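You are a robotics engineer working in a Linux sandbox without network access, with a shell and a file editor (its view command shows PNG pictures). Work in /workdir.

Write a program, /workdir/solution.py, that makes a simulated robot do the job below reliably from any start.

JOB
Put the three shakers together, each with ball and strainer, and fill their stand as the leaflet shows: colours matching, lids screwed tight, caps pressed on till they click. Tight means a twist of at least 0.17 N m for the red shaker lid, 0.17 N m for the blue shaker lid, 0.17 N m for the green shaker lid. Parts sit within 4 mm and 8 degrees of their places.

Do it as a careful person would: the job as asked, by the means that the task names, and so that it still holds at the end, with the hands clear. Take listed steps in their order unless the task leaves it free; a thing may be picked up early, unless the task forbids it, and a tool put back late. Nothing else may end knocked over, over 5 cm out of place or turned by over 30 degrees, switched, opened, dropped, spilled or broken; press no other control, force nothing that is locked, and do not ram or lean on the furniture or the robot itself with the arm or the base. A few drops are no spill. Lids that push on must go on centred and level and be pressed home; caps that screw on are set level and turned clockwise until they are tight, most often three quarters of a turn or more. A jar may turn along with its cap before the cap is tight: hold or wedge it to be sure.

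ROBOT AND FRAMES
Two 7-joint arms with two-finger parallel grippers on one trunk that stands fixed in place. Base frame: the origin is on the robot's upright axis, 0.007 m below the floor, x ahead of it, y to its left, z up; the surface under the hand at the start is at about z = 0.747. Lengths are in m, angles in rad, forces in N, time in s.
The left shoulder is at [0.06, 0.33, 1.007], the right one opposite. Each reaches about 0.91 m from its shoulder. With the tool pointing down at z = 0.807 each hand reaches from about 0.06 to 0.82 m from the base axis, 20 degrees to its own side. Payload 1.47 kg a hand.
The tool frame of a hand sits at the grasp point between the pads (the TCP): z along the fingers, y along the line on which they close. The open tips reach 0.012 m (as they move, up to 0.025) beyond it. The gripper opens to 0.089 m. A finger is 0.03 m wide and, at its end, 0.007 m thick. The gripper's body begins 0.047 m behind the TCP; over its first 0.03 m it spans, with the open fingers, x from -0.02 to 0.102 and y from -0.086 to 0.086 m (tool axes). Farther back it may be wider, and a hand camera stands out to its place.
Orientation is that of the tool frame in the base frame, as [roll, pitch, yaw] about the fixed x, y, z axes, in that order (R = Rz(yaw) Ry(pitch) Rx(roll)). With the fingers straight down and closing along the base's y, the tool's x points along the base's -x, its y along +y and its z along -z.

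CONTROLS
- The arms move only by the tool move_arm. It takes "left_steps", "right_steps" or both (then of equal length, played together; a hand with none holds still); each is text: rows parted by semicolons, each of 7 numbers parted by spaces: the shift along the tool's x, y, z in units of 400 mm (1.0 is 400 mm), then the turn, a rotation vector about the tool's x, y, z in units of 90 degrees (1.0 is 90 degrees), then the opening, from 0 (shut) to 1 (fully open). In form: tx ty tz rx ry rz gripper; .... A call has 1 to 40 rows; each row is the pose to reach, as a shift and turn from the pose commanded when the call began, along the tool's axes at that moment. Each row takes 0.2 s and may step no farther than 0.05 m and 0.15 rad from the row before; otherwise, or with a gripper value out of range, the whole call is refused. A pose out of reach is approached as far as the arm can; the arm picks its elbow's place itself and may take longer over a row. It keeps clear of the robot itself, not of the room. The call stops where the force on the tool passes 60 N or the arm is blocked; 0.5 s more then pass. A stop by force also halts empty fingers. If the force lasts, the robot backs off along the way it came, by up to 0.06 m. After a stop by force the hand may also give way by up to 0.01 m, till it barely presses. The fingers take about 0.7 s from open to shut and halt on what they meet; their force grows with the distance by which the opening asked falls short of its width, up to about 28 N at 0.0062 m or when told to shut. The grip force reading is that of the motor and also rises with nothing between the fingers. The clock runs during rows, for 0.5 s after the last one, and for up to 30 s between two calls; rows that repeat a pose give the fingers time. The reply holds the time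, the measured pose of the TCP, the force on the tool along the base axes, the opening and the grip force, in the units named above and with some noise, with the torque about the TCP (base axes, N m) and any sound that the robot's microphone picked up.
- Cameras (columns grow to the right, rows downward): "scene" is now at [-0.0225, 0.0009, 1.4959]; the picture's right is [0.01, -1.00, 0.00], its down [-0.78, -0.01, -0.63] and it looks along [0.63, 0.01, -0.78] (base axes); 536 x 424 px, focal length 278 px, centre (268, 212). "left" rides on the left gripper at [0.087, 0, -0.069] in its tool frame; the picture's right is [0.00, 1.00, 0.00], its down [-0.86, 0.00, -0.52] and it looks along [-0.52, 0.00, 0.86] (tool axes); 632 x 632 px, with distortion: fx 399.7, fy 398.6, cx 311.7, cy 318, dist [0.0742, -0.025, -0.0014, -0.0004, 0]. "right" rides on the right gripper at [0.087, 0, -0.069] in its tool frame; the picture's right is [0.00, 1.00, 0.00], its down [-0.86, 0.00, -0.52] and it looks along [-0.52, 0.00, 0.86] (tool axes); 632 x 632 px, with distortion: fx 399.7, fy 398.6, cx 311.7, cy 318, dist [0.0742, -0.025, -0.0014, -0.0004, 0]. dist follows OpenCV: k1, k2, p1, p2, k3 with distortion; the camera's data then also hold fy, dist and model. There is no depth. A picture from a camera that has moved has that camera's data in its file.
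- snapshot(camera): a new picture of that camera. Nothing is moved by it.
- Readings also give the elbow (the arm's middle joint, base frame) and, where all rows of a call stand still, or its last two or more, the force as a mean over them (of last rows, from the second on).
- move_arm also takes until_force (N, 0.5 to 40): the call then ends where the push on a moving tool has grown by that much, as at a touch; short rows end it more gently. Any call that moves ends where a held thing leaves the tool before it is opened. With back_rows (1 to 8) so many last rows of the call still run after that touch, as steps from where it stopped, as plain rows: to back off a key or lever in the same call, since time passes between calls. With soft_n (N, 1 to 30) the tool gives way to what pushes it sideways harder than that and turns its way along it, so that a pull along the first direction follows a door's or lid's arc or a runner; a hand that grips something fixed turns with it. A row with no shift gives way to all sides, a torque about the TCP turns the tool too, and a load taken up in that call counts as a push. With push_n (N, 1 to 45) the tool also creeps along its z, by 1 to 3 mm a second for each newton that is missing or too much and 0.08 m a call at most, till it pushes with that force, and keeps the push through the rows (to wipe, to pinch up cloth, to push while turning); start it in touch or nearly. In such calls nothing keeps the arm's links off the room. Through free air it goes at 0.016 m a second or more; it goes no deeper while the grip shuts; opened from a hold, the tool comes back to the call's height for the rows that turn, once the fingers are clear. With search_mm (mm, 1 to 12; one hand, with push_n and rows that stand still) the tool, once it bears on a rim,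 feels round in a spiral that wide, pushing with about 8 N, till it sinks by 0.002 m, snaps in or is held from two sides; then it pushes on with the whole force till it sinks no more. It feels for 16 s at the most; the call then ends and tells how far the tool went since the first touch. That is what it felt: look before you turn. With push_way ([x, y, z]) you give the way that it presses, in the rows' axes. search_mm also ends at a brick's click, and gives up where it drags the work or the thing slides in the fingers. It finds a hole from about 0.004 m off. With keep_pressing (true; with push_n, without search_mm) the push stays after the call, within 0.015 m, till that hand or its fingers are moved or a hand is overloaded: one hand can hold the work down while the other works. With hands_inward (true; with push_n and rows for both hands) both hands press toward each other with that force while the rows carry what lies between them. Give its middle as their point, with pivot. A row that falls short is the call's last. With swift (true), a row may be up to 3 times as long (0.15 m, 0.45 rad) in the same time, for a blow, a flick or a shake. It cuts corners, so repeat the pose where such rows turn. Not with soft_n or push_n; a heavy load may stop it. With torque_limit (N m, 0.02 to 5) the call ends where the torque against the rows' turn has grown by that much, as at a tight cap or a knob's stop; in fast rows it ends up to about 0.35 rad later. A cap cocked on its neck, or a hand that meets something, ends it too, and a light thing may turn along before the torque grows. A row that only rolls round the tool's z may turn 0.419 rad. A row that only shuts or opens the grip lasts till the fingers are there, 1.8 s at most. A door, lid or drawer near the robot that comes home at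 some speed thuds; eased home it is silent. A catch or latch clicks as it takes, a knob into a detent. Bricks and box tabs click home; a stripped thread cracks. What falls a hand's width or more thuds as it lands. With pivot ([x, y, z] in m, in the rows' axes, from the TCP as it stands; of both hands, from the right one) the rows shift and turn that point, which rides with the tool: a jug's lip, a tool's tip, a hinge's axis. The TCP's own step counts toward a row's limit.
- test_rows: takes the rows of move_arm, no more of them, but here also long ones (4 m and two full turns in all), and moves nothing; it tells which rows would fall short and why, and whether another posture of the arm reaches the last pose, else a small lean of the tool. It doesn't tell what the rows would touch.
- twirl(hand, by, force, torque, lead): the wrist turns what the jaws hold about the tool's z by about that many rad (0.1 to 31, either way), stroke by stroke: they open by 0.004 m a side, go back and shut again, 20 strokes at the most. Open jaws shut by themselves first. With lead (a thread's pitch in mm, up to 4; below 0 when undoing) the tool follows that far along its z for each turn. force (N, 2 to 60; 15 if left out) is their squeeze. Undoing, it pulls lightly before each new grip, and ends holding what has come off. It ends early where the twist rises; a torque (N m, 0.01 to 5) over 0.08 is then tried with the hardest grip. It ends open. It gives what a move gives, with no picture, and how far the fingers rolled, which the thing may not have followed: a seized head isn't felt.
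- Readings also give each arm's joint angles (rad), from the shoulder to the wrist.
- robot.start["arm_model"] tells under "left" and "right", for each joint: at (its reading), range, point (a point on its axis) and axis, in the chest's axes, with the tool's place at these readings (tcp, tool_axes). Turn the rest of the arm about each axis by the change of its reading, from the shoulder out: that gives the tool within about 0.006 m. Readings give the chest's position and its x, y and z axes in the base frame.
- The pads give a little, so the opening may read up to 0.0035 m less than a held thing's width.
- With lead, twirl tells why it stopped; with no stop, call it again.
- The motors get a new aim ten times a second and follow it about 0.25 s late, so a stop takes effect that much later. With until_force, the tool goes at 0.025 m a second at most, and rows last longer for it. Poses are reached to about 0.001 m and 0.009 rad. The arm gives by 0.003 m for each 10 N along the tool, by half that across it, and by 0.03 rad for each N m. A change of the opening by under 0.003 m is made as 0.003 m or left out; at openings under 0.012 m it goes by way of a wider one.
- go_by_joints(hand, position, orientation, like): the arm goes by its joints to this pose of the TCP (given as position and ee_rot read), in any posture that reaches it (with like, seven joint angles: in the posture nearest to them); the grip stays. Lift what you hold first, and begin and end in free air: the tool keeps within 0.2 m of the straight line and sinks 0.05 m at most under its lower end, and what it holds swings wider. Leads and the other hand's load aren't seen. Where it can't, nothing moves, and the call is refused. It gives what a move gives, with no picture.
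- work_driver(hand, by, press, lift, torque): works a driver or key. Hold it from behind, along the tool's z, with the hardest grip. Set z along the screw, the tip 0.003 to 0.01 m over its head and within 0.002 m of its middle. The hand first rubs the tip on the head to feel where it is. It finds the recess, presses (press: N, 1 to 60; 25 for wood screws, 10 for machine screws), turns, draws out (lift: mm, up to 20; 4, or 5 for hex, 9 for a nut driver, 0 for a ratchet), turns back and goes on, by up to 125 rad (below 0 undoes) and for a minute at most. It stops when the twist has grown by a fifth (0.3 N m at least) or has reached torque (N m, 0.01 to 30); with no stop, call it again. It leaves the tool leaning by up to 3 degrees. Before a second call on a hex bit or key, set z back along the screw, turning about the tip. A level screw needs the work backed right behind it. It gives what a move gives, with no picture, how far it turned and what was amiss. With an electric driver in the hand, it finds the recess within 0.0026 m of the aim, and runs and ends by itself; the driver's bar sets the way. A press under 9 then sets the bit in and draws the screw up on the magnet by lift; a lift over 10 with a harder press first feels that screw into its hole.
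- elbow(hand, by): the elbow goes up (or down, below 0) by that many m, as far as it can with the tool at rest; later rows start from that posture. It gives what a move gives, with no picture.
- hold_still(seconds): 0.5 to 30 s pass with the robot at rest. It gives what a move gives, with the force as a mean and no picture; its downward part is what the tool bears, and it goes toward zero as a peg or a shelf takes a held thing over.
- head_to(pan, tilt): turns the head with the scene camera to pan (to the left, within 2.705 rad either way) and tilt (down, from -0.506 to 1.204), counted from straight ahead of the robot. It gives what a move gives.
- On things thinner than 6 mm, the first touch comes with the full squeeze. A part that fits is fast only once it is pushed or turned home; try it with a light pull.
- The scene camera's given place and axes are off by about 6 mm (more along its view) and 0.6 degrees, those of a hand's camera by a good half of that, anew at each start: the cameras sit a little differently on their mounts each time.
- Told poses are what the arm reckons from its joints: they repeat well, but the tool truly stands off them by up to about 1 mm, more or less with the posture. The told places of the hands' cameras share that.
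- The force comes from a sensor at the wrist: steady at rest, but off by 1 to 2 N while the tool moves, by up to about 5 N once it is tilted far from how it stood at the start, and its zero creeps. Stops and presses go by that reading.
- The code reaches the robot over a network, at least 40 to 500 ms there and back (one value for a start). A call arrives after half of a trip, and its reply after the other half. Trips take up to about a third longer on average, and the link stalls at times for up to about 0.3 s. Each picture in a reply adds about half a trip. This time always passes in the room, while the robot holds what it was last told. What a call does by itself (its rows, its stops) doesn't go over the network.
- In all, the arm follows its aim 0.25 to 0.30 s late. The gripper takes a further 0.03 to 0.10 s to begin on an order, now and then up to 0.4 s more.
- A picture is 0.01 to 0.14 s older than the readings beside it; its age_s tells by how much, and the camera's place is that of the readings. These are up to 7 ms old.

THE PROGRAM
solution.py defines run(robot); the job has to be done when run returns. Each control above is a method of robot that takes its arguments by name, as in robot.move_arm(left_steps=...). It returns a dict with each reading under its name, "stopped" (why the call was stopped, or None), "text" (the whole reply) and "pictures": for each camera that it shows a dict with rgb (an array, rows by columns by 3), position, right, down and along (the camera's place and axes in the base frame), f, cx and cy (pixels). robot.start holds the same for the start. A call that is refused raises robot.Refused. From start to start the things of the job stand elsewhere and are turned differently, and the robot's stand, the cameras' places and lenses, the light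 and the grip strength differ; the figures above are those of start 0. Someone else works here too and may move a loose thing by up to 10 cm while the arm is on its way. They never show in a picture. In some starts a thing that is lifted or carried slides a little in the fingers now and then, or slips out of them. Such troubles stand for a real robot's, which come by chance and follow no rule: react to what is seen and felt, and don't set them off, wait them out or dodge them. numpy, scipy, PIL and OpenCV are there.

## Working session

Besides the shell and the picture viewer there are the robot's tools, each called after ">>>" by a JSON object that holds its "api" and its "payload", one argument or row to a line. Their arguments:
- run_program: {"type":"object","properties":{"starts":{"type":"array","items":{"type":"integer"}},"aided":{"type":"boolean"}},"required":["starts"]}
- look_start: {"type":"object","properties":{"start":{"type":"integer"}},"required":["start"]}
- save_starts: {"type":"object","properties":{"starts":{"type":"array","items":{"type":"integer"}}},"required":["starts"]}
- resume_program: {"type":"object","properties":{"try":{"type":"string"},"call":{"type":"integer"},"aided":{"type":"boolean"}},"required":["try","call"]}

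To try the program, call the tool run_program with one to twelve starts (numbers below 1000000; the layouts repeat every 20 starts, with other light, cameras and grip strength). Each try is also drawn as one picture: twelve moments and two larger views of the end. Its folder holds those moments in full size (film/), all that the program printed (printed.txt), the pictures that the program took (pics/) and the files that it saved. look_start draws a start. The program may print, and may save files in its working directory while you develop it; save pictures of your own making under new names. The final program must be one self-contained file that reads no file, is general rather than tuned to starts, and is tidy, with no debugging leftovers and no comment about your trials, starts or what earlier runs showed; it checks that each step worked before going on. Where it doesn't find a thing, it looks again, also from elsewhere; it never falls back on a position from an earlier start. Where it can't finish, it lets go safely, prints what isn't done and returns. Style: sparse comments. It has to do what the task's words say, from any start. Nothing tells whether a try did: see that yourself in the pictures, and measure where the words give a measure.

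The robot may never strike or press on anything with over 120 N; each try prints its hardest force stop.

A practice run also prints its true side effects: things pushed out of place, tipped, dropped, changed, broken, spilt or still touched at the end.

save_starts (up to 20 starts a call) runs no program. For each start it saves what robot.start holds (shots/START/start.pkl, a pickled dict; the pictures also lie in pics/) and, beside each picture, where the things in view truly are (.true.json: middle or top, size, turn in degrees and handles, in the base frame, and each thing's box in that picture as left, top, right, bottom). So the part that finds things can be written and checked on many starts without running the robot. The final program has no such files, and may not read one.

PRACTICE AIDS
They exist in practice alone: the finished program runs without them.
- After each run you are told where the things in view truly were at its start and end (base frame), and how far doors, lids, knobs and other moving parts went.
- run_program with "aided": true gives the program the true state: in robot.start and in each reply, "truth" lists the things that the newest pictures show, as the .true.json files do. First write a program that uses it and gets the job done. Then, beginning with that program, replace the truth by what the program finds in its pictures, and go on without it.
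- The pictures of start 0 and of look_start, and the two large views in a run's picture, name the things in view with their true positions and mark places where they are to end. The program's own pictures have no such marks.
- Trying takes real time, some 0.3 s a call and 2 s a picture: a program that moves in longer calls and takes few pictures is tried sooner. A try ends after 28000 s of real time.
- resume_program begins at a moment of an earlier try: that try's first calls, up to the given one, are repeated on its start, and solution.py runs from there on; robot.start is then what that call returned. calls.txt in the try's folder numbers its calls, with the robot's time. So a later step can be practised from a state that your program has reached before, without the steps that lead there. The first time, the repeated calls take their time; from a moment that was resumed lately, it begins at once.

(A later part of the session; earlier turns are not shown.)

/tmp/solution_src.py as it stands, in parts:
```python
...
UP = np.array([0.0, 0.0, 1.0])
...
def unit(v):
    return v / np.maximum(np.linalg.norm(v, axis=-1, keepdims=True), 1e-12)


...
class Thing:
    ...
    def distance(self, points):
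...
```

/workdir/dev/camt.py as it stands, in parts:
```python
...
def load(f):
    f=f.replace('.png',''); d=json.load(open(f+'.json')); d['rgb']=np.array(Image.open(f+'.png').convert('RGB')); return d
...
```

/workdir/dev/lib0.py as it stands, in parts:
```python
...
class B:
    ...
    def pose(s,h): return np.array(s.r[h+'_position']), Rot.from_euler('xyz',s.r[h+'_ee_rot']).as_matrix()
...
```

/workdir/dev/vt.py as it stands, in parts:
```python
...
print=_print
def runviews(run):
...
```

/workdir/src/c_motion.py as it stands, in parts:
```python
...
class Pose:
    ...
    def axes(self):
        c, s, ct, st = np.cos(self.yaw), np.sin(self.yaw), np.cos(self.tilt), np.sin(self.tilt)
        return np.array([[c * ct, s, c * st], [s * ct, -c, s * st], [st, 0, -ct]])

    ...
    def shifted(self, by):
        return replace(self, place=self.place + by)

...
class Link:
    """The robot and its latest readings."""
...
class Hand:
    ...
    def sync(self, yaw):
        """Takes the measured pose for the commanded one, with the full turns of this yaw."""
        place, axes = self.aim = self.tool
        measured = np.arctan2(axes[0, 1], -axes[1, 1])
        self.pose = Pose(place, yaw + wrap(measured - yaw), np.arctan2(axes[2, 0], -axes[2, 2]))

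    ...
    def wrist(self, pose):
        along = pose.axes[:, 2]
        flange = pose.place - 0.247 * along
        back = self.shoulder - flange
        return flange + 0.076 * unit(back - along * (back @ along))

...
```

```bash
cd /workdir && sed -n 175,291p src/a_model.py; sed -n 1,235p src/b_vision.py
```

```text
        drums = DRUMS.get(self.kind, ((0, 0, 0),))
        return self.foot[2] + min(z * self.axes[2, 2] - r * np.hypot(*self.axes[2, :2]) for r, *ends in drums for z in ends)

    def at(self, height):
        return self.foot + height * self.axes[:, 2]

    def world(self, points):
        return points @ self.axes.T + self.foot

    def local(self, points):
        return (points - self.foot) @ self.axes

    def moved(self, step):
        """The thing shifted by step[:3] and turned about its middle by step[3:]."""
        axes = turn(step[3:]) @ self.axes
        return replace(self, foot=self.middle + step[:3] - axes[:, 2] * self.height / 2, axes=axes)

    def put(self, like):
        self.foot, self.axes = like.foot, like.axes

    def skin(self):
        """Points all over the thing, from the top down."""
        if self.kind in BOXES:
            a, b, h = BOXES[self.kind]
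            return self.world(corners(np.linspace(-a, a, 19), np.linspace(-b, b, 6), np.linspace(h, 0, 2 + int(h / 0.02))))
        return self.world(np.vstack([circle(r, z, n=11) for r, z0, z1 in DRUMS[self.kind][::-1]
                                     for z in np.linspace(z1, z0, 2 + int((z1 - z0) / 0.03))]))

    def distance(self, points):
        q = self.local(points)
        if self.kind in BOXES:
            a, b, h = BOXES[self.kind]
            parts = [np.abs(q - UP * h / 2) - (a, b, h / 2)]
        elif self.kind == "ball":
            return np.linalg.norm(points - self.middle, axis=-1) - self.radius
        else:
            out = np.hypot(q[..., 0], q[..., 1])
            parts = [np.stack([out - r, np.abs(q[..., 2] - (z0 + z1) / 2) - (z1 - z0) / 2], -1)
                     for r, z0, z1 in DRUMS[self.kind]]
        return np.min([np.linalg.norm(np.maximum(d, 0), axis=-1) + np.minimum(d.max(-1), 0) for d in parts], axis=0)

    def hides(self, points, eye, margin):
        """Which of the points lie behind this thing, seen from the eye."""
        hidden = np.zeros(len(points), bool)
        q = self.local(points)
        way = self.local(eye) - q
        if self.kind in BOXES:
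            a, b, h = BOXES[self.kind]
            walls = np.array([(-a, -b, 0), (a, b, h)]) + [[-margin], [margin]]
            t0, t1 = np.sort((walls[:, None] - q) / (way + 1e-12), axis=0)
            return np.maximum(t0.max(1), 0) < np.minimum(t1.min(1), 1)
        rise = np.where(np.abs(way[:, 2]) < 1e-9, 1e-9, way[:, 2])
        nearest = -(q[:, :2] * way[:, :2]).sum(1) / ((way[:, :2] ** 2).sum(1) + 1e-12)
        for r, z0, z1 in DRUMS.get(self.kind, ()):
            t0, t1 = np.clip(np.sort([(z0 - margin - q[:, 2]) / rise, (z1 + margin - q[:, 2]) / rise], axis=0), 0, 1)
            closest = q[:, :2] + np.clip(nearest, t0, t1)[:, None] * way[:, :2]
            hidden |= (t1 > t0) & (np.linalg.norm(closest, axis=1) < r + margin)
        if self.kind == "cup":
            at_mouth = q + way * ((self.height - q[:, 2]) / rise)[:, None]
            hidden &= np.maximum(np.hypot(*at_mouth.T[:2]), np.hypot(*q.T[:2])) > BORE
        return hidden

    def outline(self, eye):
        """Lines (points in the thing's frame, ink) that run anticlockwise round the ink."""
        eye = self.local(eye)
        if self.kind in BOXES:
            a, b, h = BOXES[self.kind]
            ends = [(a, b, h), (-a, b, h), (-a, -b, h), (a, -b, h)]
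            lines = [(np.linspace(ends[i - 1], ends[i], 30), self.colour) for i in range(4)]
            if self.kind == "leaflet":
                return lines
            shows = (eye[0] < a, eye[1] < b, eye[0] > -a, eye[1] > -b)
            rims = [(circle(-r, h) + (x, 0, 0), "white") for x, r in HOLES.values()]
            return [line for line, shown in zip(lines, shows) if shown] + rims
        if self.kind == "ball":
            way = eye - UP * self.radius
            sine = self.radius / np.linalg.norm(way)
            across = unit(np.cross(way, (0.6, 0.8, 0.0)))
            frame = np.array([across, np.cross(unit(way), across), unit(way)])
            return [(circle(self.radius * np.sqrt(1 - sine ** 2), self.radius * sine) @ frame + UP * self.radius, "wire")]
        facing, away = np.arctan2(eye[1], eye[0]), np.hypot(eye[0], eye[1])
        lines = [circle(r, z) for r, z in RINGS.get(self.kind, ())[:3 - len(self.contents)] if eye[2] > z + 0.01]
        under = [(circle(-UNDER_RINGS[self.kind], 0), "white")] if unit(eye)[2] < -0.25 and self.kind in UNDER_RINGS else []
        drums = () if self.kind == "tub" and self.lean < 0.5 else DRUMS[self.kind]
        if self.kind == "tub":
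            lines += [circle(r, z, facing - way, facing + way, 21) for r, z, way in TUB_BAND]
        for i, (r, z0, z1) in enumerate(drums):
            if r < self.radius / 2 and not (self.fallen and abs(unit(eye)[2]) < 0.4):
                continue
            half = np.arccos(min(1.0, r / max(away, 1e-9)))
            near, far = (facing - half, facing + half), (facing + half, facing + 2 * np.pi - half)
            top = circle(r, z1, *(far if eye[2] > z1 else near[::-1]), n=33)
            bottom = circle(r, z0, *far[::-1], n=33) if eye[2] < z0 else circle(r, z0, *near, n=21)
            if r == DRUMS["lid"][0][0]:
                outward = unit(top * (1, 1, 0))
                top += BEVEL * (UP - outward) * np.clip(0.5 - 3 * (unit(eye - top) * (outward + UP)).sum(1), 0, 1)[:, None]
            if (i + 1 == len(drums) or drums[i + 1][0] < r) and (half > 0.3 or eye[2] > z1):
                lines.append(top)
            if half > 0.3:
                n = 3 + int((z1 - z0) / 0.008)
                lines += [np.linspace(top[-1], bottom[0], n), np.linspace(bottom[-1], top[0], n)]
            if i == 0 and (half > 0.3 or eye[2] < z0):
                lines.append(bottom)
        return [(line, self.colour) for line in lines] + under


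class Fingers(Thing):
    """A hand's own open fingers, at the pose of its tool."""
    height = 0.0

    def hides(self, points, eye, margin):
        return np.zeros(len(points), bool)

    def outline(self, eye):
        lines = [np.linspace(a, b, n) for a, b, n in FINGER_EDGES]
        return [(line, "black") for line in lines] + [(line[::-1] * (1, -1, 1), "black") for line in lines]

class Camera:
    """What has been learnt about a camera: its shift and turn on the mount, and its colour cast."""

    def __init__(self):
        self.mount = np.zeros(6)
        self.gains = np.ones(3, np.float32)


class View:
    def __init__(self, picture, camera, tool=None, width=OPEN):
        self.picture, self.camera, self.tool, self.width = picture, camera, tool, width
        self.told_axes = Rotation.from_matrix(np.array([picture[k] for k in ("right", "down", "along")]).T).as_matrix()
        self.told_eye = np.array(picture["position"], float)
        self.inks = {}
        self.clear = self.finger_mask()

    @property
    def eye(self):
        return self.told_eye + self.told_axes @ self.camera.mount[:3]

    def project(self, points, nudge=0.0):
        pic, mount = self.picture, self.camera.mount + nudge
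        q = ((points - self.told_eye) @ self.told_axes - mount[:3]) @ turn(mount[3:])
        depth = np.maximum(q[..., 2], np.hypot(q[..., 0], q[..., 1]) / 1.7)
        x, y = q[..., 0] / depth, q[..., 1] / depth
        k1, k2, p1, p2, k3 = pic.get("dist", (0, 0, 0, 0, 0))
        rr = x * x + y * y
        edge = np.minimum(rr, 1.5)
        k = 1 + edge * (k1 + edge * (k2 + edge * k3))
        u = pic["cx"] + pic["f"] * (x * k + 2 * p1 * x * y + p2 * (rr + 2 * x * x))
        v = pic["cy"] + pic.get("fy", pic["f"]) * (y * k + p1 * (rr + 2 * y * y) + 2 * p2 * x * y)
        return np.stack([u, v], -1)

    def finger_mask(self):
        mask = np.ones(self.picture["rgb"].shape[:2], np.uint8)
        if self.tool is not None:
            place, axes = self.tool
            y, z = self.width / 2, tip_length(self.width)
            pad = corners((-0.0155, 0.0155), (y, y + 0.008), (z, z - 0.05))
            back = corners((-0.0155, 0.0155), (y, y + 0.014), (z - 0.014, z - 0.05))
            link = np.vstack([corners((-0.013, 0.013), (y, y + 0.02), (z - 0.041, z - 0.07)),
                              corners((-0.013, 0.013), (y + 0.047,), (z - 0.065, z - 0.09))])
            for side in (1, -1):
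                for block in (pad, back, link):
                    hull = cv2.convexHull(self.project(block * (1, side, 1) @ axes.T + place).astype(np.int32))
                    cv2.fillConvexPoly(mask, hull, 0)
        margin = 7 if self.camera.mount.any() or self.tool is None else 31
        return cv2.erode(mask, np.ones((margin, margin), np.uint8)).astype(np.float32)

    def ink(self, name):
        """A picture that is high on things of the named colour."""
        if name not in self.inks:
            r, g, b = cv2.split(cv2.GaussianBlur(self.picture["rgb"].astype(np.float32), (0, 0), 0.8) * self.camera.gains)
            formulas = {"red": lambda: np.minimum(r - 2 * g + b, r - np.maximum(g, b)),
                        "green": lambda: g - np.maximum(r, b),
                        "blue": lambda: b - np.maximum(r, g),
                        "wood": lambda: np.minimum(r - b, 3 * np.minimum(g - b, r - g)),
                        "tint": lambda: np.ptp([r, g, b], axis=0),
                        "pale": lambda: np.maximum(1.5 * (np.minimum(r, b) - np.median(g[self.clear > 0])), r - g),
                        "mesh": lambda: 2 * ripple((r + g + b) / 3, 4),
                        "black": lambda: 400 - (r + g + b) / 3,
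                        "white": lambda: (r + g + b) / 3}
            self.inks[name] = np.maximum(formulas[name](), 0)
        return self.inks[name]

    def pixel_size(self, point):
        return np.linalg.norm(point - self.eye) / self.picture["f"]


def sample(image, pixels):
    pixels = pixels.astype(np.float32).reshape(len(pixels), -1, 2)
    return cv2.remap(image, pixels[..., 0], pixels[..., 1], cv2.INTER_LINEAR)


def disc(radius):
    size = 2 * int(round(radius)) + 1
    return cv2.getStructuringElement(cv2.MORPH_ELLIPSE, (size, size))


def ripple(grey, radius):
    """How much the brightness swings within fine patterns."""
    return cv2.morphologyEx(grey, cv2.MORPH_CLOSE, disc(radius)) - cv2.morphologyEx(grey, cv2.MORPH_OPEN, disc(radius))


class Plan:
    """A view drawn onto a level plane, as if seen from straight above."""

    def __init__(self, view, z, centre, half, step=0.001, stretch=np.eye(2)):
        self.view, self.z, self.step, self.stretch = view, z, step, stretch
        self.origin = np.array(centre[:2]) - stretch @ (half, half)
        grid = np.mgrid[:int(2 * half / step), :int(2 * half / step)].T @ (step * stretch) + self.origin
        self.points = np.dstack([grid, np.full(grid.shape[:2], z)])
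        self.pixels = view.project(self.points)
        self.clear = sample(view.clear, self.pixels) > 0.99
        self.light = self.ink("white")

    def ink(self, name):
        return sample(self.view.ink(name), self.pixels)

    def share(self, name):
        return self.ink(name) / (self.light + 6) * self.clear

    def point(self, cell):
        return np.array([*(self.origin + self.stretch @ cell * self.step), self.z])

    def shadow(self, thing):
        """The cells that the thing covers."""
        mask, eye = np.zeros(self.clear.shape, np.uint8), self.view.eye
        for r, z0, z1 in DRUMS[thing.kind]:
            way = thing.world(np.vstack([circle(r, z0, n=25), circle(r, z1, n=25)])) - eye
            cells = (eye[:2] + way[:, :2] * (self.z - eye[2]) / np.minimum(way[:, 2:], -0.01) - self.origin) / self.step
            cv2.fillConvexPoly(mask, cv2.convexHull(np.round(cells).astype(np.int32)), 1)
        return (mask > 0) & self.clear

    def ring_match(self, radii):
        """How well each cell does as the centre of rings that are bright inside (outside, if negative)."""
        log = np.log(self.light + 8)
        slope = np.dstack([cv2.Sobel(log, -1, 1, 0), cv2.Sobel(log, -1, 0, 1)]) / 8
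        slope *= (cv2.erode(self.clear.astype(np.uint8), disc(2)) / (np.linalg.norm(slope, axis=2) + 0.025))[..., None]
        n = int(max(np.abs(radii)) / self.step) + 3
        way = np.mgrid[-n:n + 1, -n:n + 1].T
        bands = sum(np.sign(r) * np.exp(-(np.linalg.norm(way, axis=2) - abs(r) / self.step) ** 2) for r in radii)
        kernel = -unit(way) * (bands / np.abs(bands).sum())[..., None]
        return sum(cv2.filter2D(slope[..., i], -1, kernel[..., i]) for i in (0, 1))

    def peaks(self, score, least, apart=0.015):
        best = cv2.dilate(score, np.ones((2 * int(apart / self.step) + 1,) * 2, np.uint8))
        return [(float(score[r, c]), self.point((c, r))) for r, c in np.argwhere((score >= best) & (score > least))]


def spot_coloured(plan, colour, kinds):
    """Things of one colour, told apart by how their silhouettes cover the coloured patches."""
    share, found = plan.share(colour), []
    masks = [cv2.morphologyEx((share > least).astype(np.uint8), cv2.MORPH_OPEN, disc(2)) for least in (0.14, 0.24, 0.36)]
    for contour in (c for mask in masks for c in cv2.findContours(mask, cv2.RETR_EXTERNAL, cv2.CHAIN_APPROX_SIMPLE)[0]):
        if cv2.contourArea(contour) * plan.step ** 2 < 3e-4:
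            continue
        patch = cv2.drawContours(np.zeros_like(masks[0]), [contour], -1, 1, -1) > 0
        centre = plan.point(np.argwhere(patch).mean(0)[::-1])
        tried = []
        for kind in kinds:
            thing = Thing(kind, colour, centre)
            scale = 1 - thing.height / 2 / (plan.view.eye[2] - plan.z)
            thing.foot = centre + (1 - scale) * (plan.view.eye - centre) * (1, 1, 0)
            for _ in range(4):
                shadow = plan.shadow(thing)
                if not 0.4 < shadow.sum() / patch.sum() < 2.5:
                    break
                tried.append(((shadow & patch).sum() / (shadow | patch).sum(), thing))
                thing = replace(thing, foot=thing.foot + scale * (centre - plan.point(np.argwhere(shadow).mean(0)[::-1])))
        score, thing = max(tried, key=lambda t: t[0], default=(0, None))
        if score > 0.7:
            found.append((score, thing))
    return [(score, thing) for score, thing in found if not any(s > score and gap(t.foot, thing.foot) < 0.03 for s, t in found)]


def spot_balls(view, floor, centre, half, on_grey=False):
    """Round patches of fine bright wire with plain table around them."""
    radius = DRUMS["ball"][0][0]
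    slope = (centre[:2] - view.eye[:2]) / (view.eye[2] - floor - radius)
    stretch = np.eye(2) + np.outer(unit(slope), unit(slope)) * (np.sqrt(1 + slope @ slope) - 1)
    plan = Plan(view, floor + radius, centre, half, stretch=stretch)
    grey, clear = np.clip(plan.light, 0, 255).astype(np.uint8), cv2.erode(plan.clear.astype(np.uint8), disc(1))
    ground = cv2.medianBlur(grey, 45) + np.float32(10)
    busy = np.where(clear, np.clip(ripple(grey, 3) / ground / 0.13 - 0.35, 0, 1), np.float32(0.4))
    glint = cv2.morphologyEx(grey, cv2.MORPH_TOPHAT, disc(3)) / ground * (grey + np.float32(10) > 1.04 * ground) * clear
    out = np.linalg.norm(np.mgrid[-26:27, -26:27], axis=0) * plan.step
    inside, around = (out < radius) * (0.3 + out / radius), (out > radius + 0.002) & (out < radius + 0.009)
    score = cv2.filter2D(busy, -1, inside / inside.sum() - around / around.sum())
    score *= np.minimum(cv2.blur((glint > 0.06).astype(np.float32), (31, 31)) / 0.06, 1)
    score *= ground < 1.55 * np.percentile(view.ink("white")[::4, ::4], 75)
    if on_grey:
        score *= cv2.blur(np.float32(plan.share("tint") > 0.2), (101, 101)) < 0.45
    return [(s, Thing("ball", "wire", p - UP * radius)) for s, p in plan.peaks(score, 0.25)]


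def spot(view, kind, floor, on_grey=False):
    """Likely upright things of one kind that stand at the height floor, as (score, thing)."""
    if kind == "ball":
        return spot_balls(view, floor, view.eye, 0.36, on_grey)
    if kind in ("strainer", "tub"):
        z, radii, least = (0.003, (0.0225, -0.0195, 0.0135, -0.011), 0.3) if kind == "strainer" else (0.084, (0.027,), 0.42)
        plan = Plan(view, floor + z, view.eye, 0.36)
        return [(s, Thing(kind, "white", p - UP * z)) for s, p in plan.peaks(plan.ring_match(radii), least)]
    plan = Plan(view, floor, view.eye, 0.46, 0.0015)
    kinds = ("cap", "lid", kind)
    return [hit for colour in COLOURS for hit in spot_coloured(plan, colour, kinds)]


@dataclass
class Edges:
    """Points of a thing's outline, with the edge that the picture shows near each."""
    view: View
    points: np.ndarray
    normals: np.ndarray
    targets: np.ndarray
    looked: int

    def errors(self, thing, nudge=0.0):
        return ((self.view.project(thing.world(self.points), nudge) - self.targets) * self.normals).sum(1)

    def close(self, thing, pixels):
        return (np.abs(self.errors(thing)) < max(pixels, 0.0006 / self.view.pixel_size(thing.middle))).sum()


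def find_edges(view, thing, reach, others=()):
    reach = max(2.5, reach / view.pixel_size(thing.middle))
    offsets = np.arange(-np.ceil(reach) - 1.5, np.ceil(reach) + 1.6, 0.5)
    eye, parts, looked = view.eye, [], 0
    others = [other for other in others if other.hides(np.linspace(thing.foot, thing.at(thing.height), 5), eye, thing.radius).any()]
    for line, ink in thing.outline(eye):
        points = (line[1:] + line[:-1]) / 2
        world = thing.world(points)
        pixels = view.project(world)
        normals = unit(np.diff(view.project(thing.world(line)), axis=0))[:, ::-1] * (-1, 1)
        strips = pixels[:, None] + offsets[:, None] * normals[:, None]
        shown = sample(view.clear, strips).min(1) > 0.99
        if shown.any():
            shown &= ~thing.hides(world, eye, -0.0005)
            for other in others:
                shown &= ~other.hides(world, eye, 0.002)
        profile = sample(view.ink(ink), strips)
        fall = profile[:, :-2] - profile[:, 2:]
        before, here, after = fall[:, :-2], fall[:, 1:-1], fall[:, 2:]
        merit = here * (here >= before) * (here > after) * np.exp(-0.7 * (offsets[2:-2] / reach) ** 2)
        at = np.arange(len(points)), merit.argmax(1)
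        shift = offsets[2:-2][at[1]] + 0.25 * (after[at] - before[at]) / np.maximum(2 * here[at] - before[at] - after[at], 1e-6)
        good = shown & (merit[at] > 0.6 + 0.012 * sample(view.ink("white"), pixels)[:, 0])
        parts.append((points[good], normals[good], (pixels + shift[:, None] * normals)[good]))
        looked += shown.sum()
    return Edges(view, *map(np.concatenate, zip(*parts)), looked)


def slopes(function):
    """Derivatives of a function of a small shift and turn."""
```

```bash
cd /workdir && sed -n 235,407p src/b_vision.py; cat dev/vt.py; cat build.sh; free -m; nproc
```

```text
    """Derivatives of a function of a small shift and turn."""
    here = function(np.zeros(6))
    return np.stack([(function(step) - here) / 1e-5 for step in np.eye(6) * 1e-5], -1)


def robust_step(jacobian, errors, drift, spread):
    """The step that cancels the errors (pixels), held back by the expected spread of each unknown."""
    step, stiffness = np.zeros(len(spread)), 1 / np.maximum(spread, 1e-7) ** 2
    for scale in (4.0, 2.0, 1.0, 0.6, 0.6):
        weighted = jacobian.T / (1 + ((errors + jacobian @ step) / scale) ** 2)
        step = -np.linalg.solve(weighted @ jacobian + np.diag(stiffness), weighted @ errors + stiffness * drift)
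    return step


def fit(views, thing, spread, reach=0.005, others=(), frame=np.eye(3)):
    """Snaps a thing's outline onto the pictures. Gives the thing and the share of the outline that was found."""
    if thing.kind == "ball":
        hits = [hit for view in views if gap(view.eye, thing.foot) < 0.36 for hit in spot_balls(view, thing.foot[2], thing.foot, 0.06)]
        rated = agree(views, [hit for hit in hits if gap(hit[1].foot, thing.foot) < 2 * reach], others)
        return rated[0][::-1] if rated else (thing, 0.0)
    drift, basis = np.zeros(6), np.kron(np.eye(2), frame)
    for share in (1, 0.7, 0.4, 0.2, 0.1):
        found = [find_edges(view, thing, reach * share, others) for view in views]
        views = [edges.view for edges in found if edges.looked] or views[:1]

        def errors(step):
            moved = thing.moved(basis @ step)
            return np.concatenate([edges.errors(moved) for edges in found])

        step = robust_step(slopes(errors), errors(np.zeros(6)), drift, np.array(spread, float))
        thing, drift = thing.moved(basis @ step), drift + step
    close, looked = sum(edges.close(thing, 1.2) for edges in found), sum(edges.looked for edges in found)
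    # A load may hide nearly all of the stand, which then has the benefit of the doubt.
    return thing, (close + (thing.kind == "stand") * 0.5 * max(30 - looked, 0)) / max(looked, 30)


def calibrate(views, things):
    """Adjusts the cameras' mounts, the table's height and the things' places until all views agree."""
    cameras = list(dict.fromkeys(view.camera for view in views))
    marks = [thing for thing in things if thing.kind in ("stand", "lid", "cap", "strainer", "tub")]
    first = 6 * len(cameras)
    spread = np.array(([0.003] * 3 + [0.006] * 3) * len(cameras) + [0.02] * (3 * len(marks) + 1))
    sights = [(i, thing, view) for i, thing in enumerate(marks) for view in views]
    sights += [(None, Fingers("fingers", "black", *view.tool), View(view.picture, view.camera)) for view in views]
    for reach in (0.008, 0.006, 0.004, 0.003, 0.002, 0.001, 0.001):
        rows, errors = [], []
        for i, thing, view in sights:
            edges = find_edges(view, thing, reach / 2) if i is None else find_edges(view, thing, reach, set(things) - {thing})
            if len(edges.points) < 20:
                continue
            block, k = np.zeros((len(edges.points), len(spread))), 6 * cameras.index(view.camera)
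            block[:, k:k + 6] = slopes(lambda step: edges.errors(thing, step))
            if i is not None:
                by_thing = slopes(lambda step: edges.errors(thing.moved(step)))
                block[:, first + 3 * i:first + 3 * i + 3] = by_thing[:, (0, 1, 5)] * (1, 1, thing.kind == "stand")
                block[:, -1] = by_thing[:, 2]
            rows.append(block)
            errors.append(edges.errors(thing))
        drift = np.concatenate([camera.mount for camera in cameras] + [np.zeros(len(spread) - first)])
        step = robust_step(np.vstack(rows), np.concatenate(errors), drift, spread)
        for k, camera in enumerate(cameras):
            camera.mount = camera.mount + step[6 * k:6 * k + 6]
        for thing, (x, y, yaw) in zip(marks, step[first:-1].reshape(-1, 3)):
            thing.foot, thing.axes = thing.foot + (x, y, 0), turn(UP * yaw) @ thing.axes
        for thing in things:
            thing.foot = thing.foot + UP * step[-1]
    for view in views:
        view.clear = view.finger_mask()
    return np.median(np.abs(np.concatenate(errors)))


def balance_colours(views, floor):
    """Takes the table for grey."""
    for camera in {view.camera for view in views}:
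        own, tones = [view for view in views if view.camera is camera], []
        for view in own:
            plan = Plan(view, floor, (0.56, 0.0), 0.16, 0.004)
            tones.append(sample(view.picture["rgb"], plan.pixels)[plan.clear] + 1.0)
        tones = np.vstack(tones)
        camera.gains = np.median(tones.mean(1, keepdims=True) / tones, axis=0).astype(np.float32)
        for view in own:
            view.inks.clear()


def match_from_above(views, shapes, z, band, others=()):
    """The shapes, shifted to where their silhouettes at the height z fit their colour in all views, best first."""
    plans = [Plan(view, z, (0.66, 0.0), 0.8, 0.003) for view in views]
    plan, ink, found = plans[0], {"tub": "pale", "strainer": "mesh"}.get(shapes[0].kind, shapes[0].colour), []
    cover = sum(np.clip(p.share(ink) / 0.3 - 0.5, 0, 1) for p in plans) / np.maximum(sum(p.clear for p in plans), 1)
    free = np.min([other.distance(plan.points) > 0.008 for other in others] + [cover >= 0], axis=0)
    for shape in shapes:
        cells = (shape.skin() - shape.middle)[:, :2] / plan.step
        n = int(np.abs(cells).max()) + band + 2
        hull = cv2.convexHull(np.round(16 * (cells + n)).astype(np.int32))
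        mask = cv2.fillConvexPoly(np.zeros((2 * n + 1,) * 2, np.uint8), hull, 1, shift=4)
        inside, around = mask - cv2.erode(mask, disc(band)), cv2.dilate(mask, disc(band)) - mask
        score = cv2.filter2D(cover, -1, inside / inside.sum() - around / around.sum()) * free
        found += [(s, replace(shape, foot=shape.foot + (p - shape.middle) * (1, 1, 0))) for s, p in plan.peaks(score, 0.2, 0.06)]
    return sorted(found, key=lambda hit: -hit[0])


def spot_fallen(views, thing, floor, others):
    """Likely poses of a thing that has fallen onto the table."""
    for lean in RESTS[thing.kind]:
        shape = replace(thing, foot=np.zeros(3), axes=turn((0, lean, 0)))
        yaws = np.radians(np.arange(0, 360, 15 if 0 < lean < 3 else 360))
        shapes = [replace(shape, foot=UP * (floor - shape.bottom), axes=turn(UP * yaw) @ shape.axes) for yaw in yaws]
        hits = match_from_above(views, shapes, shapes[0].middle[2], 3, others)
        hits.sort(key=lambda hit: gap(hit[1].foot, thing.foot) - hit[0])
        yield from (shape for _, shape in hits[:len(yaws) + 2])


def weigh(views, thing, spread, others=()):
    """Fits the thing to the nearest views. Gives how much more of its outline shows than would by chance, and the thing."""
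    views = sorted(views, key=lambda view: np.linalg.norm(view.eye - thing.middle) - shows(view, thing, ()))[:6]
    thing, share = fit(views, thing, spread, 0.008, others)
    found = [find_edges(view, thing, 0, others) for view in views]
    return (share > 0.5) * sum(edges.close(thing, 0.8) - 0.35 * edges.looked for edges in found) - 15, thing


def spot_stand(views, floor):
    shapes = [Thing("stand", "wood", UP * floor, turn(UP * yaw)) for yaw in np.radians(np.arange(0, 180, 2))]
    hits = [stand for score, stand in match_from_above(views, shapes, floor + BOXES["stand"][2], 5) if score > 0.45]

    def labels_seen(stand):
        side = [view for view in views if stand.local(view.eye)[1] < -0.1]
        return sum(sample(view.ink(colour), view.project(stand.world(corners([HOLES[colour][0]], [-0.045], (0.008, 0.016, 0.024))))).sum()
                   for view in side for colour in COLOURS)

    return max(hits[0], hits[0].moved(HALF_TURN), key=labels_seen) if hits else None


def spot_leaflet(view, floor):
    """The best match of the leaflet's outline to a bright sheet in the picture."""
    a, b, h = BOXES["leaflet"]
    edge = np.vstack([line[2::5] for line, _ in Thing("leaflet", "white", np.zeros(3)).outline(UP)]) - UP * h
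    inward = -0.007 * np.sign(edge) * (np.abs(edge) > (a - 1e-6, b - 1e-6, 1))
    middles = corners(np.arange(0.6, 1.15, 0.007), np.arange(-0.6, 0.6, 0.007), [floor + b * np.sin(LEAFLET_LEAN)])
    log, best = np.log(view.ink("white") + 8), (0, None)
    for yaw in np.radians(np.arange(-120, -59, 3)):
        axes = turn(UP * yaw) @ turn((LEAFLET_LEAN, 0, 0))
        inner, outer = (sample(log, view.project(middles[:, None] + (edge + s * inward) @ axes.T)) for s in (1, -1))
        score = (np.clip((inner - outer) / 0.25, -1, 1) * (outer > 0)).mean(1)
        if score.max() > best[0]:
            best = score.max(), Thing("leaflet", "white", middles[score.argmax()] - h * axes[:, 2], axes)
    return best[1] if best[0] > 0.45 else None


def wire_in(view, cup):
    """How much the brightness varies on the cup's floor, seen from above."""
    light = Plan(view, cup.foot[2] + 0.021, cup.foot, 0.011, 0.0005).light
    return light.std() / (light.mean() + 6)


def shows(view, thing, others):
    points = thing.world(circle(thing.radius, thing.height / 2, n=9))
    hidden = sum(other.hides(points, view.eye, 0.0) for other in others)
    return gap(view.eye, thing.foot) < 0.36 and np.all(sample(view.clear, view.project(points)) > 0.99) and not np.any(hidden)


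def agree(views, hits, others):
    """Merges the hits of several views and rates each place by the views that should show it, best first."""
    hits = [(score, thing) for score, thing in hits if all(other.distance(thing.middle) > thing.radius * 0.85 for other in others)]
    rated = []
    while hits:
        groups = [[hit for hit in hits if gap(hit[1].foot, thing.foot) < 0.012] for _, thing in hits]
        group = max(groups, key=lambda g: sum(score for score, _ in g))
        hits = [hit for hit in hits if hit not in group]
        thing = replace(group[0][1], foot=np.median([t.foot for _, t in group], axis=0))
        chances = max(len(group), sum(shows(view, thing, others) for view in views))
        rated.append((sum(score for score, _ in group) / min(chances + 1, len(views)), thing))
    return sorted(rated, key=lambda hit: -hit[0])

import sys, glob, json, time
src=''.join(open(f).read() for f in sorted(glob.glob('/workdir/src/*.py'))+['/workdir/dev/devlog.py']); open('/tmp/solution_src.py','w').write(src)
exec(compile(src,'/tmp/solution_src.py','exec'))
from camt import load, hcat, vcat, save
KN={'shaker stand':('stand','wood'),'whisk ball':('ball','wire'),'strainer':('strainer','white'),'whey tub':('tub','white')}
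def from_truth(t):
    n=t['name']
    if n in KN: k,c=KN[n]
    elif n.split()[0] in COLOURS and n.split()[-1] in DRUMS: c,k=n.split()[0],n.split()[-1]
    else: return None
    return Thing(k,c,np.array([*t['centre'][:2],t['foot_top_z'][0]]),turn(UP*np.radians(t['yaw'])) if k=='stand' else np.eye(3))
CAMR=np.array([[0,1,0],[-0.8555,0,-0.5178],[-0.5178,0,0.8555]]).T
def mkview(f,cams,width=OPEN):
    d=load(f); h='left' if 'left' in f else 'right'
    R=np.array([d['right'],d['down'],d['along']]).T@CAMR.T
    v=View(d,cams[h],(np.array(d['position'])-R@CAMERA,R),width); v.name=f.split('/')[-1]; return v
def survey(s):
    l=json.load(open(f'/workdir/data/sv{s}/log.json')); T={}
    for k,v in l.items():
        if k=='err': continue
        for t in (v['things'] if isinstance(v,dict) else v): T[(t['name'],tuple(t['centre']))]=t
    truth=[x for x in map(from_truth,T.values()) if x]
    cams={h:Camera() for h in SIDES}
    fs=[f for f in sorted(glob.glob(f'/workdir/data/sv{s}/*.png')) if 'scene' not in f and '000_' not in f]
    if s==28: fs=[f for f in fs if 'left' in f]
    return [mkview(f,cams) for f in fs],truth,cams
def draw(v,things,scale=1,gain=1.3):
    im=(255*(v.picture['rgb']/255.)**(1/gain)).astype('u1').copy(); im[v.clear<0.5]=im[v.clear<0.5]//2+np.array([50,0,50],'u1')
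    im=cv2.resize(im,None,fx=scale,fy=scale,interpolation=cv2.INTER_AREA if scale<1 else cv2.INTER_CUBIC)
    for t in things:
        for line,ink in t.outline(v.eye):
            cv2.polylines(im,[np.round(((v.project(t.world(line))+.5)*scale-.5)*8).astype('i4')],False,(255,255,0),1,cv2.LINE_AA,3)
    return im
def calibrated(s):
    import pickle,os
    views,truth,cams=survey(s); f=f'/workdir/data/sv{s}/cams.pkl'
    balance_colours(views,.745)
    if not os.path.exists(f):
        calibrate(views,[replace(t) for t in truth]); pickle.dump({h:c.mount for h,c in cams.items()},open(f,'wb'))
    for h,m in pickle.load(open(f,'rb')).items(): cams[h].mount=m
    for v in views: v.clear=v.finger_mask()
    return views,truth,cams
print=_print
def runviews(run):
    import pickle
    d=glob.glob(f'/workdir/runs/{run}')[0]; D=pickle.load(open(d+'/dev.pkl','rb')); cams={}
    for h,c in D['cams'].items(): cams[h]=Camera(); vars(cams[h]).update(c)
    class L(dict):
        def __missing__(s,k):
            r=s.meta[k]; v=View(load(s.files[k]),cams[r['hand']],r['tool'],r['width']); v.meta=r; v.name=k
            v.things=[Thing(**t) for t in r['things']]; v.fits=[(a,Thing(**t)) for a,t in r['fits']]; s[k]=v; return v
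    l=L(); l.meta={r['call']:r for r in D['views']}; l.files=dict(zip([r['call'] for r in D['views']],[f for f in sorted(glob.glob(d+'/pics/*t.png'),key=lambda f:int(f.split('/')[-1].split('_')[0]))][-len(D['views']):])); l.cams=cams; l.area=D['area']; return l
def crop(v,t,size=380,things=None,pad=1.25,edges=True):
    p=v.project(t.skin()); c=(p.min(0)+p.max(0))/2; h=max(np.ptp(p,axis=0))/2*pad; k=size/2/h
    M=np.array([[k,0,size/2-k*c[0]],[0,k,size/2-k*c[1]]]); im=cv2.warpAffine((255*(v.picture['rgb']/255.)**(1/1.4)).astype('u1'),M,(size,size),flags=cv2.INTER_CUBIC)
    for u in things or [t]:
        for line,ink in u.outline(v.eye):
            for q in v.project(u.world(line))@M[:,:2].T+M[:,2]:
                if abs(q).max()<5e3: cv2.circle(im,tuple(np.round(q*8).astype(int)),6,(255,255,0),-1,cv2.LINE_AA,3)
    cv2.putText(im,str(v.name),(2,12),0,.45,(255,255,0)); return im
def grid(ims,n,f='/workdir/dev/m.png'): save(vcat([hcat(ims[i:i+n]) for i in range(0,len(ims),n)]),f)
def true_things(meta):
    t=meta['truth'] or []; t=t['things'] if isinstance(t,dict) else t
    return t
def true_of(v,thing):
    key={'shaker':'lid','capped shaker':'lid','loose shaker':'lid'}.get(thing.kind,thing.kind); mid=thing.at(.163) if 'shaker' in thing.kind else thing.middle
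    c=[x for x in true_things(v.meta) if x['name'].endswith(key) and (thing.colour not in COLOURS or x['name'].startswith(thing.colour))]
    if not c: return None,None
    x=min(c,key=lambda x:np.linalg.norm(x['centre']-mid)); return mid-x['centre'],x
def crope(v,t,size=470,pad=1.15,ink=None,others=(),reach=.001):
    p=v.project(t.skin()); c=(p.min(0)+p.max(0))/2; h=max(np.ptp(p,axis=0))/2*pad; k=size/2/h
    M=np.array([[k,0,size/2-k*c[0]],[0,k,size/2-k*c[1]]]); src=(255*(v.picture['rgb']/255.)**(1/1.4)).astype('u1')
    if ink: a=v.ink(ink); src=np.dstack([np.clip(255*np.sqrt(a/np.percentile(a,99.5)),0,255).astype('u1')]*3)
    im=cv2.warpAffine(src,M,(size,size),flags=cv2.INTER_CUBIC); T=lambda q:tuple(np.round((q@M[:,:2].T+M[:,2])*8).clip(-1e5,1e5).astype(int))
    for line,_ in t.outline(v.eye):
        for q in v.project(t.world((line[1:]+line[:-1])/2)): cv2.circle(im,T(q),7,(255,0,255),-1,cv2.LINE_AA,3)
    e=find_edges(v,t,reach,others)
    for q,r in zip(v.project(t.world(e.points)),e.errors(t)):
        if abs(r)<max(1.2,.0006/v.pixel_size(t.middle)): cv2.circle(im,T(q),9,(255,255,0),-1,cv2.LINE_AA,3)
    cv2.putText(im,str(v.name),(2,12),0,.45,(255,255,0)); return im
def topview(things,area=None,k=520,title=''):
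    im=np.full((int(.95*k),int(1.2*k),3),235,'u1'); T=lambda p:(np.stack([.7-p[...,1],1.15-p[...,0]],-1)*k).astype('i4')
    C=dict(red=(220,40,40),blue=(50,80,220),green=(30,160,50),white=(150,150,150),wire=(0,0,0),wood=(200,160,90))
    if area is not None: cv2.polylines(im,[T(area.reshape(-1,2))],True,(180,180,0))
    for t in things:
        cv2.polylines(im,[cv2.convexHull(T(t.skin()))],True,C[t.colour],2); cv2.putText(im,t.kind[:3],tuple(T(t.middle)+(-10,3)),0,.35,(0,0,0))
    for x in (.4,.6,.8): cv2.putText(im,str(x),tuple(T(np.array([x,.69]))),0,.35,(0,0,0))
    cv2.putText(im,'0 '+title,tuple(T(np.array([.22,0.]))),0,.4,(0,0,0)); return im
#!/bin/bash
# ./build.sh dev|final|x FILE
cd /workdir
if [ "$1" = final ]; then cat src/*.py | grep -v '#DEV' > solution.py; elif [ "$1" = x ]; then cat src/*.py dev/devlog.py dev/xlib.py $2 > solution.py; else cat src/*.py dev/devlog.py > solution.py; fi
python3 -B -c "import solution" && wc -l solution.py
               total        used        free      shared  buff/cache   available
Mem:            3984         324        3625          13         264        3659
Swap:              0           0           0
2
```

```bash
cd /workdir/dev && grep -c "at its end" ../runs/02[4-9]*/log.txt ../runs/03*/log.txt | grep -v ':0'; cat > t31.py <<'E'
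from vt import *
import pickle
np.set_printoptions(precision=3,suppress=True,linewidth=150)
V=runviews('033_start89'); m=V.meta[157]; things=[Thing(**t) for t in m['things']]
S=pickle.load(open('/workdir/shots/9/start.pkl','rb'))
print(S['arm_model']['left']['range'])
class R: start=S
L=Link(R()); L.reply=dict(S); h=Hand(L,'left')
L.reply['left_joint angles']=[0.175,0.96,0.145,1.26,0.094,0.34,-0.339]
P=h.links-UP*0.045; print(P, m['tool'][0], m['floor'])
for t in things:
    d=t.distance(P)
    if d.min()<0.1: print(t,t.foot,d)
L.reply['left_position']=m['tool'][0]; L.reply['left_ee_rot']=Rotation.from_matrix(m['tool'][1]).as_euler('xyz'); h.sync(0); p=h.pose.shifted(-UP*.045)
w=h.wrist(p); back=unit(h.shoulder+UP*.1-w); print(p,w)
ways = np.outer((0, 0.06, 0.12, 0.18), back), np.outer((-0.07, -0.14), p.axes[:, 2])
F=w + np.vstack(ways) - 0.025 * h.side * np.cross(UP, back); print(F)
for t in things:
    d=t.distance(F)
    if d.min()<0.11: print(t,t.foot,d)
E
OMP_NUM_THREADS=1 python3 t31.py; ls ../runs/033_start89 ../runs/033_start89/film
```

```text
../runs/031_start80/log.txt:4
../runs/033_start87/log.txt:7
../runs/033_start90/log.txt:8
[[-3.05433, 3.05433], [-2.02458, 2.05949], [-3.05433, 3.05433], [-0.05236, 3.15905], [-3.05433, 3.05433], [-1.65806, 3.10669], [-3.05433, 3.05433]]
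[[0.625 0.153 0.95 ]
 [0.641 0.23  0.934]
 [0.595 0.246 0.97 ]
 [0.553 0.236 1.005]
 [0.517 0.218 1.034]
 [0.464 0.237 1.076]
 [0.403 0.259 1.124]] [0.818 0.107 0.827] 0.7452973945277322
red cup [0.636 0.082 0.754] [0.061 0.125 0.156 0.177 0.199 0.265 0.342]
Pose(place=array([0.818, 0.107, 0.782]), yaw=np.float64(-0.48404041507576023), tilt=np.float64(0.6040030167619834)) [0.63  0.181 0.944]
[[0.636 0.204 0.944]
 [0.58  0.219 0.96 ]
 [0.524 0.233 0.976]
 [0.469 0.248 0.992]
 [0.601 0.223 1.001]
 [0.566 0.241 1.059]]
red cup [0.636 0.082 0.754] [0.102 0.132 0.175 0.226 0.151 0.211]
../runs/033_start89:
calls.txt
dev.pkl
film
film.png
log.txt
pics
printed.txt
solution.py

../runs/033_start89/film:
00_0s.png
01_45s.png
02_103s.png
03_153s.png
04_247s.png
05_346s.png
06_533s.png
07_743s.png
08_930s.png
09_1109s.png
10_1372s.png
11_1546s.png
```

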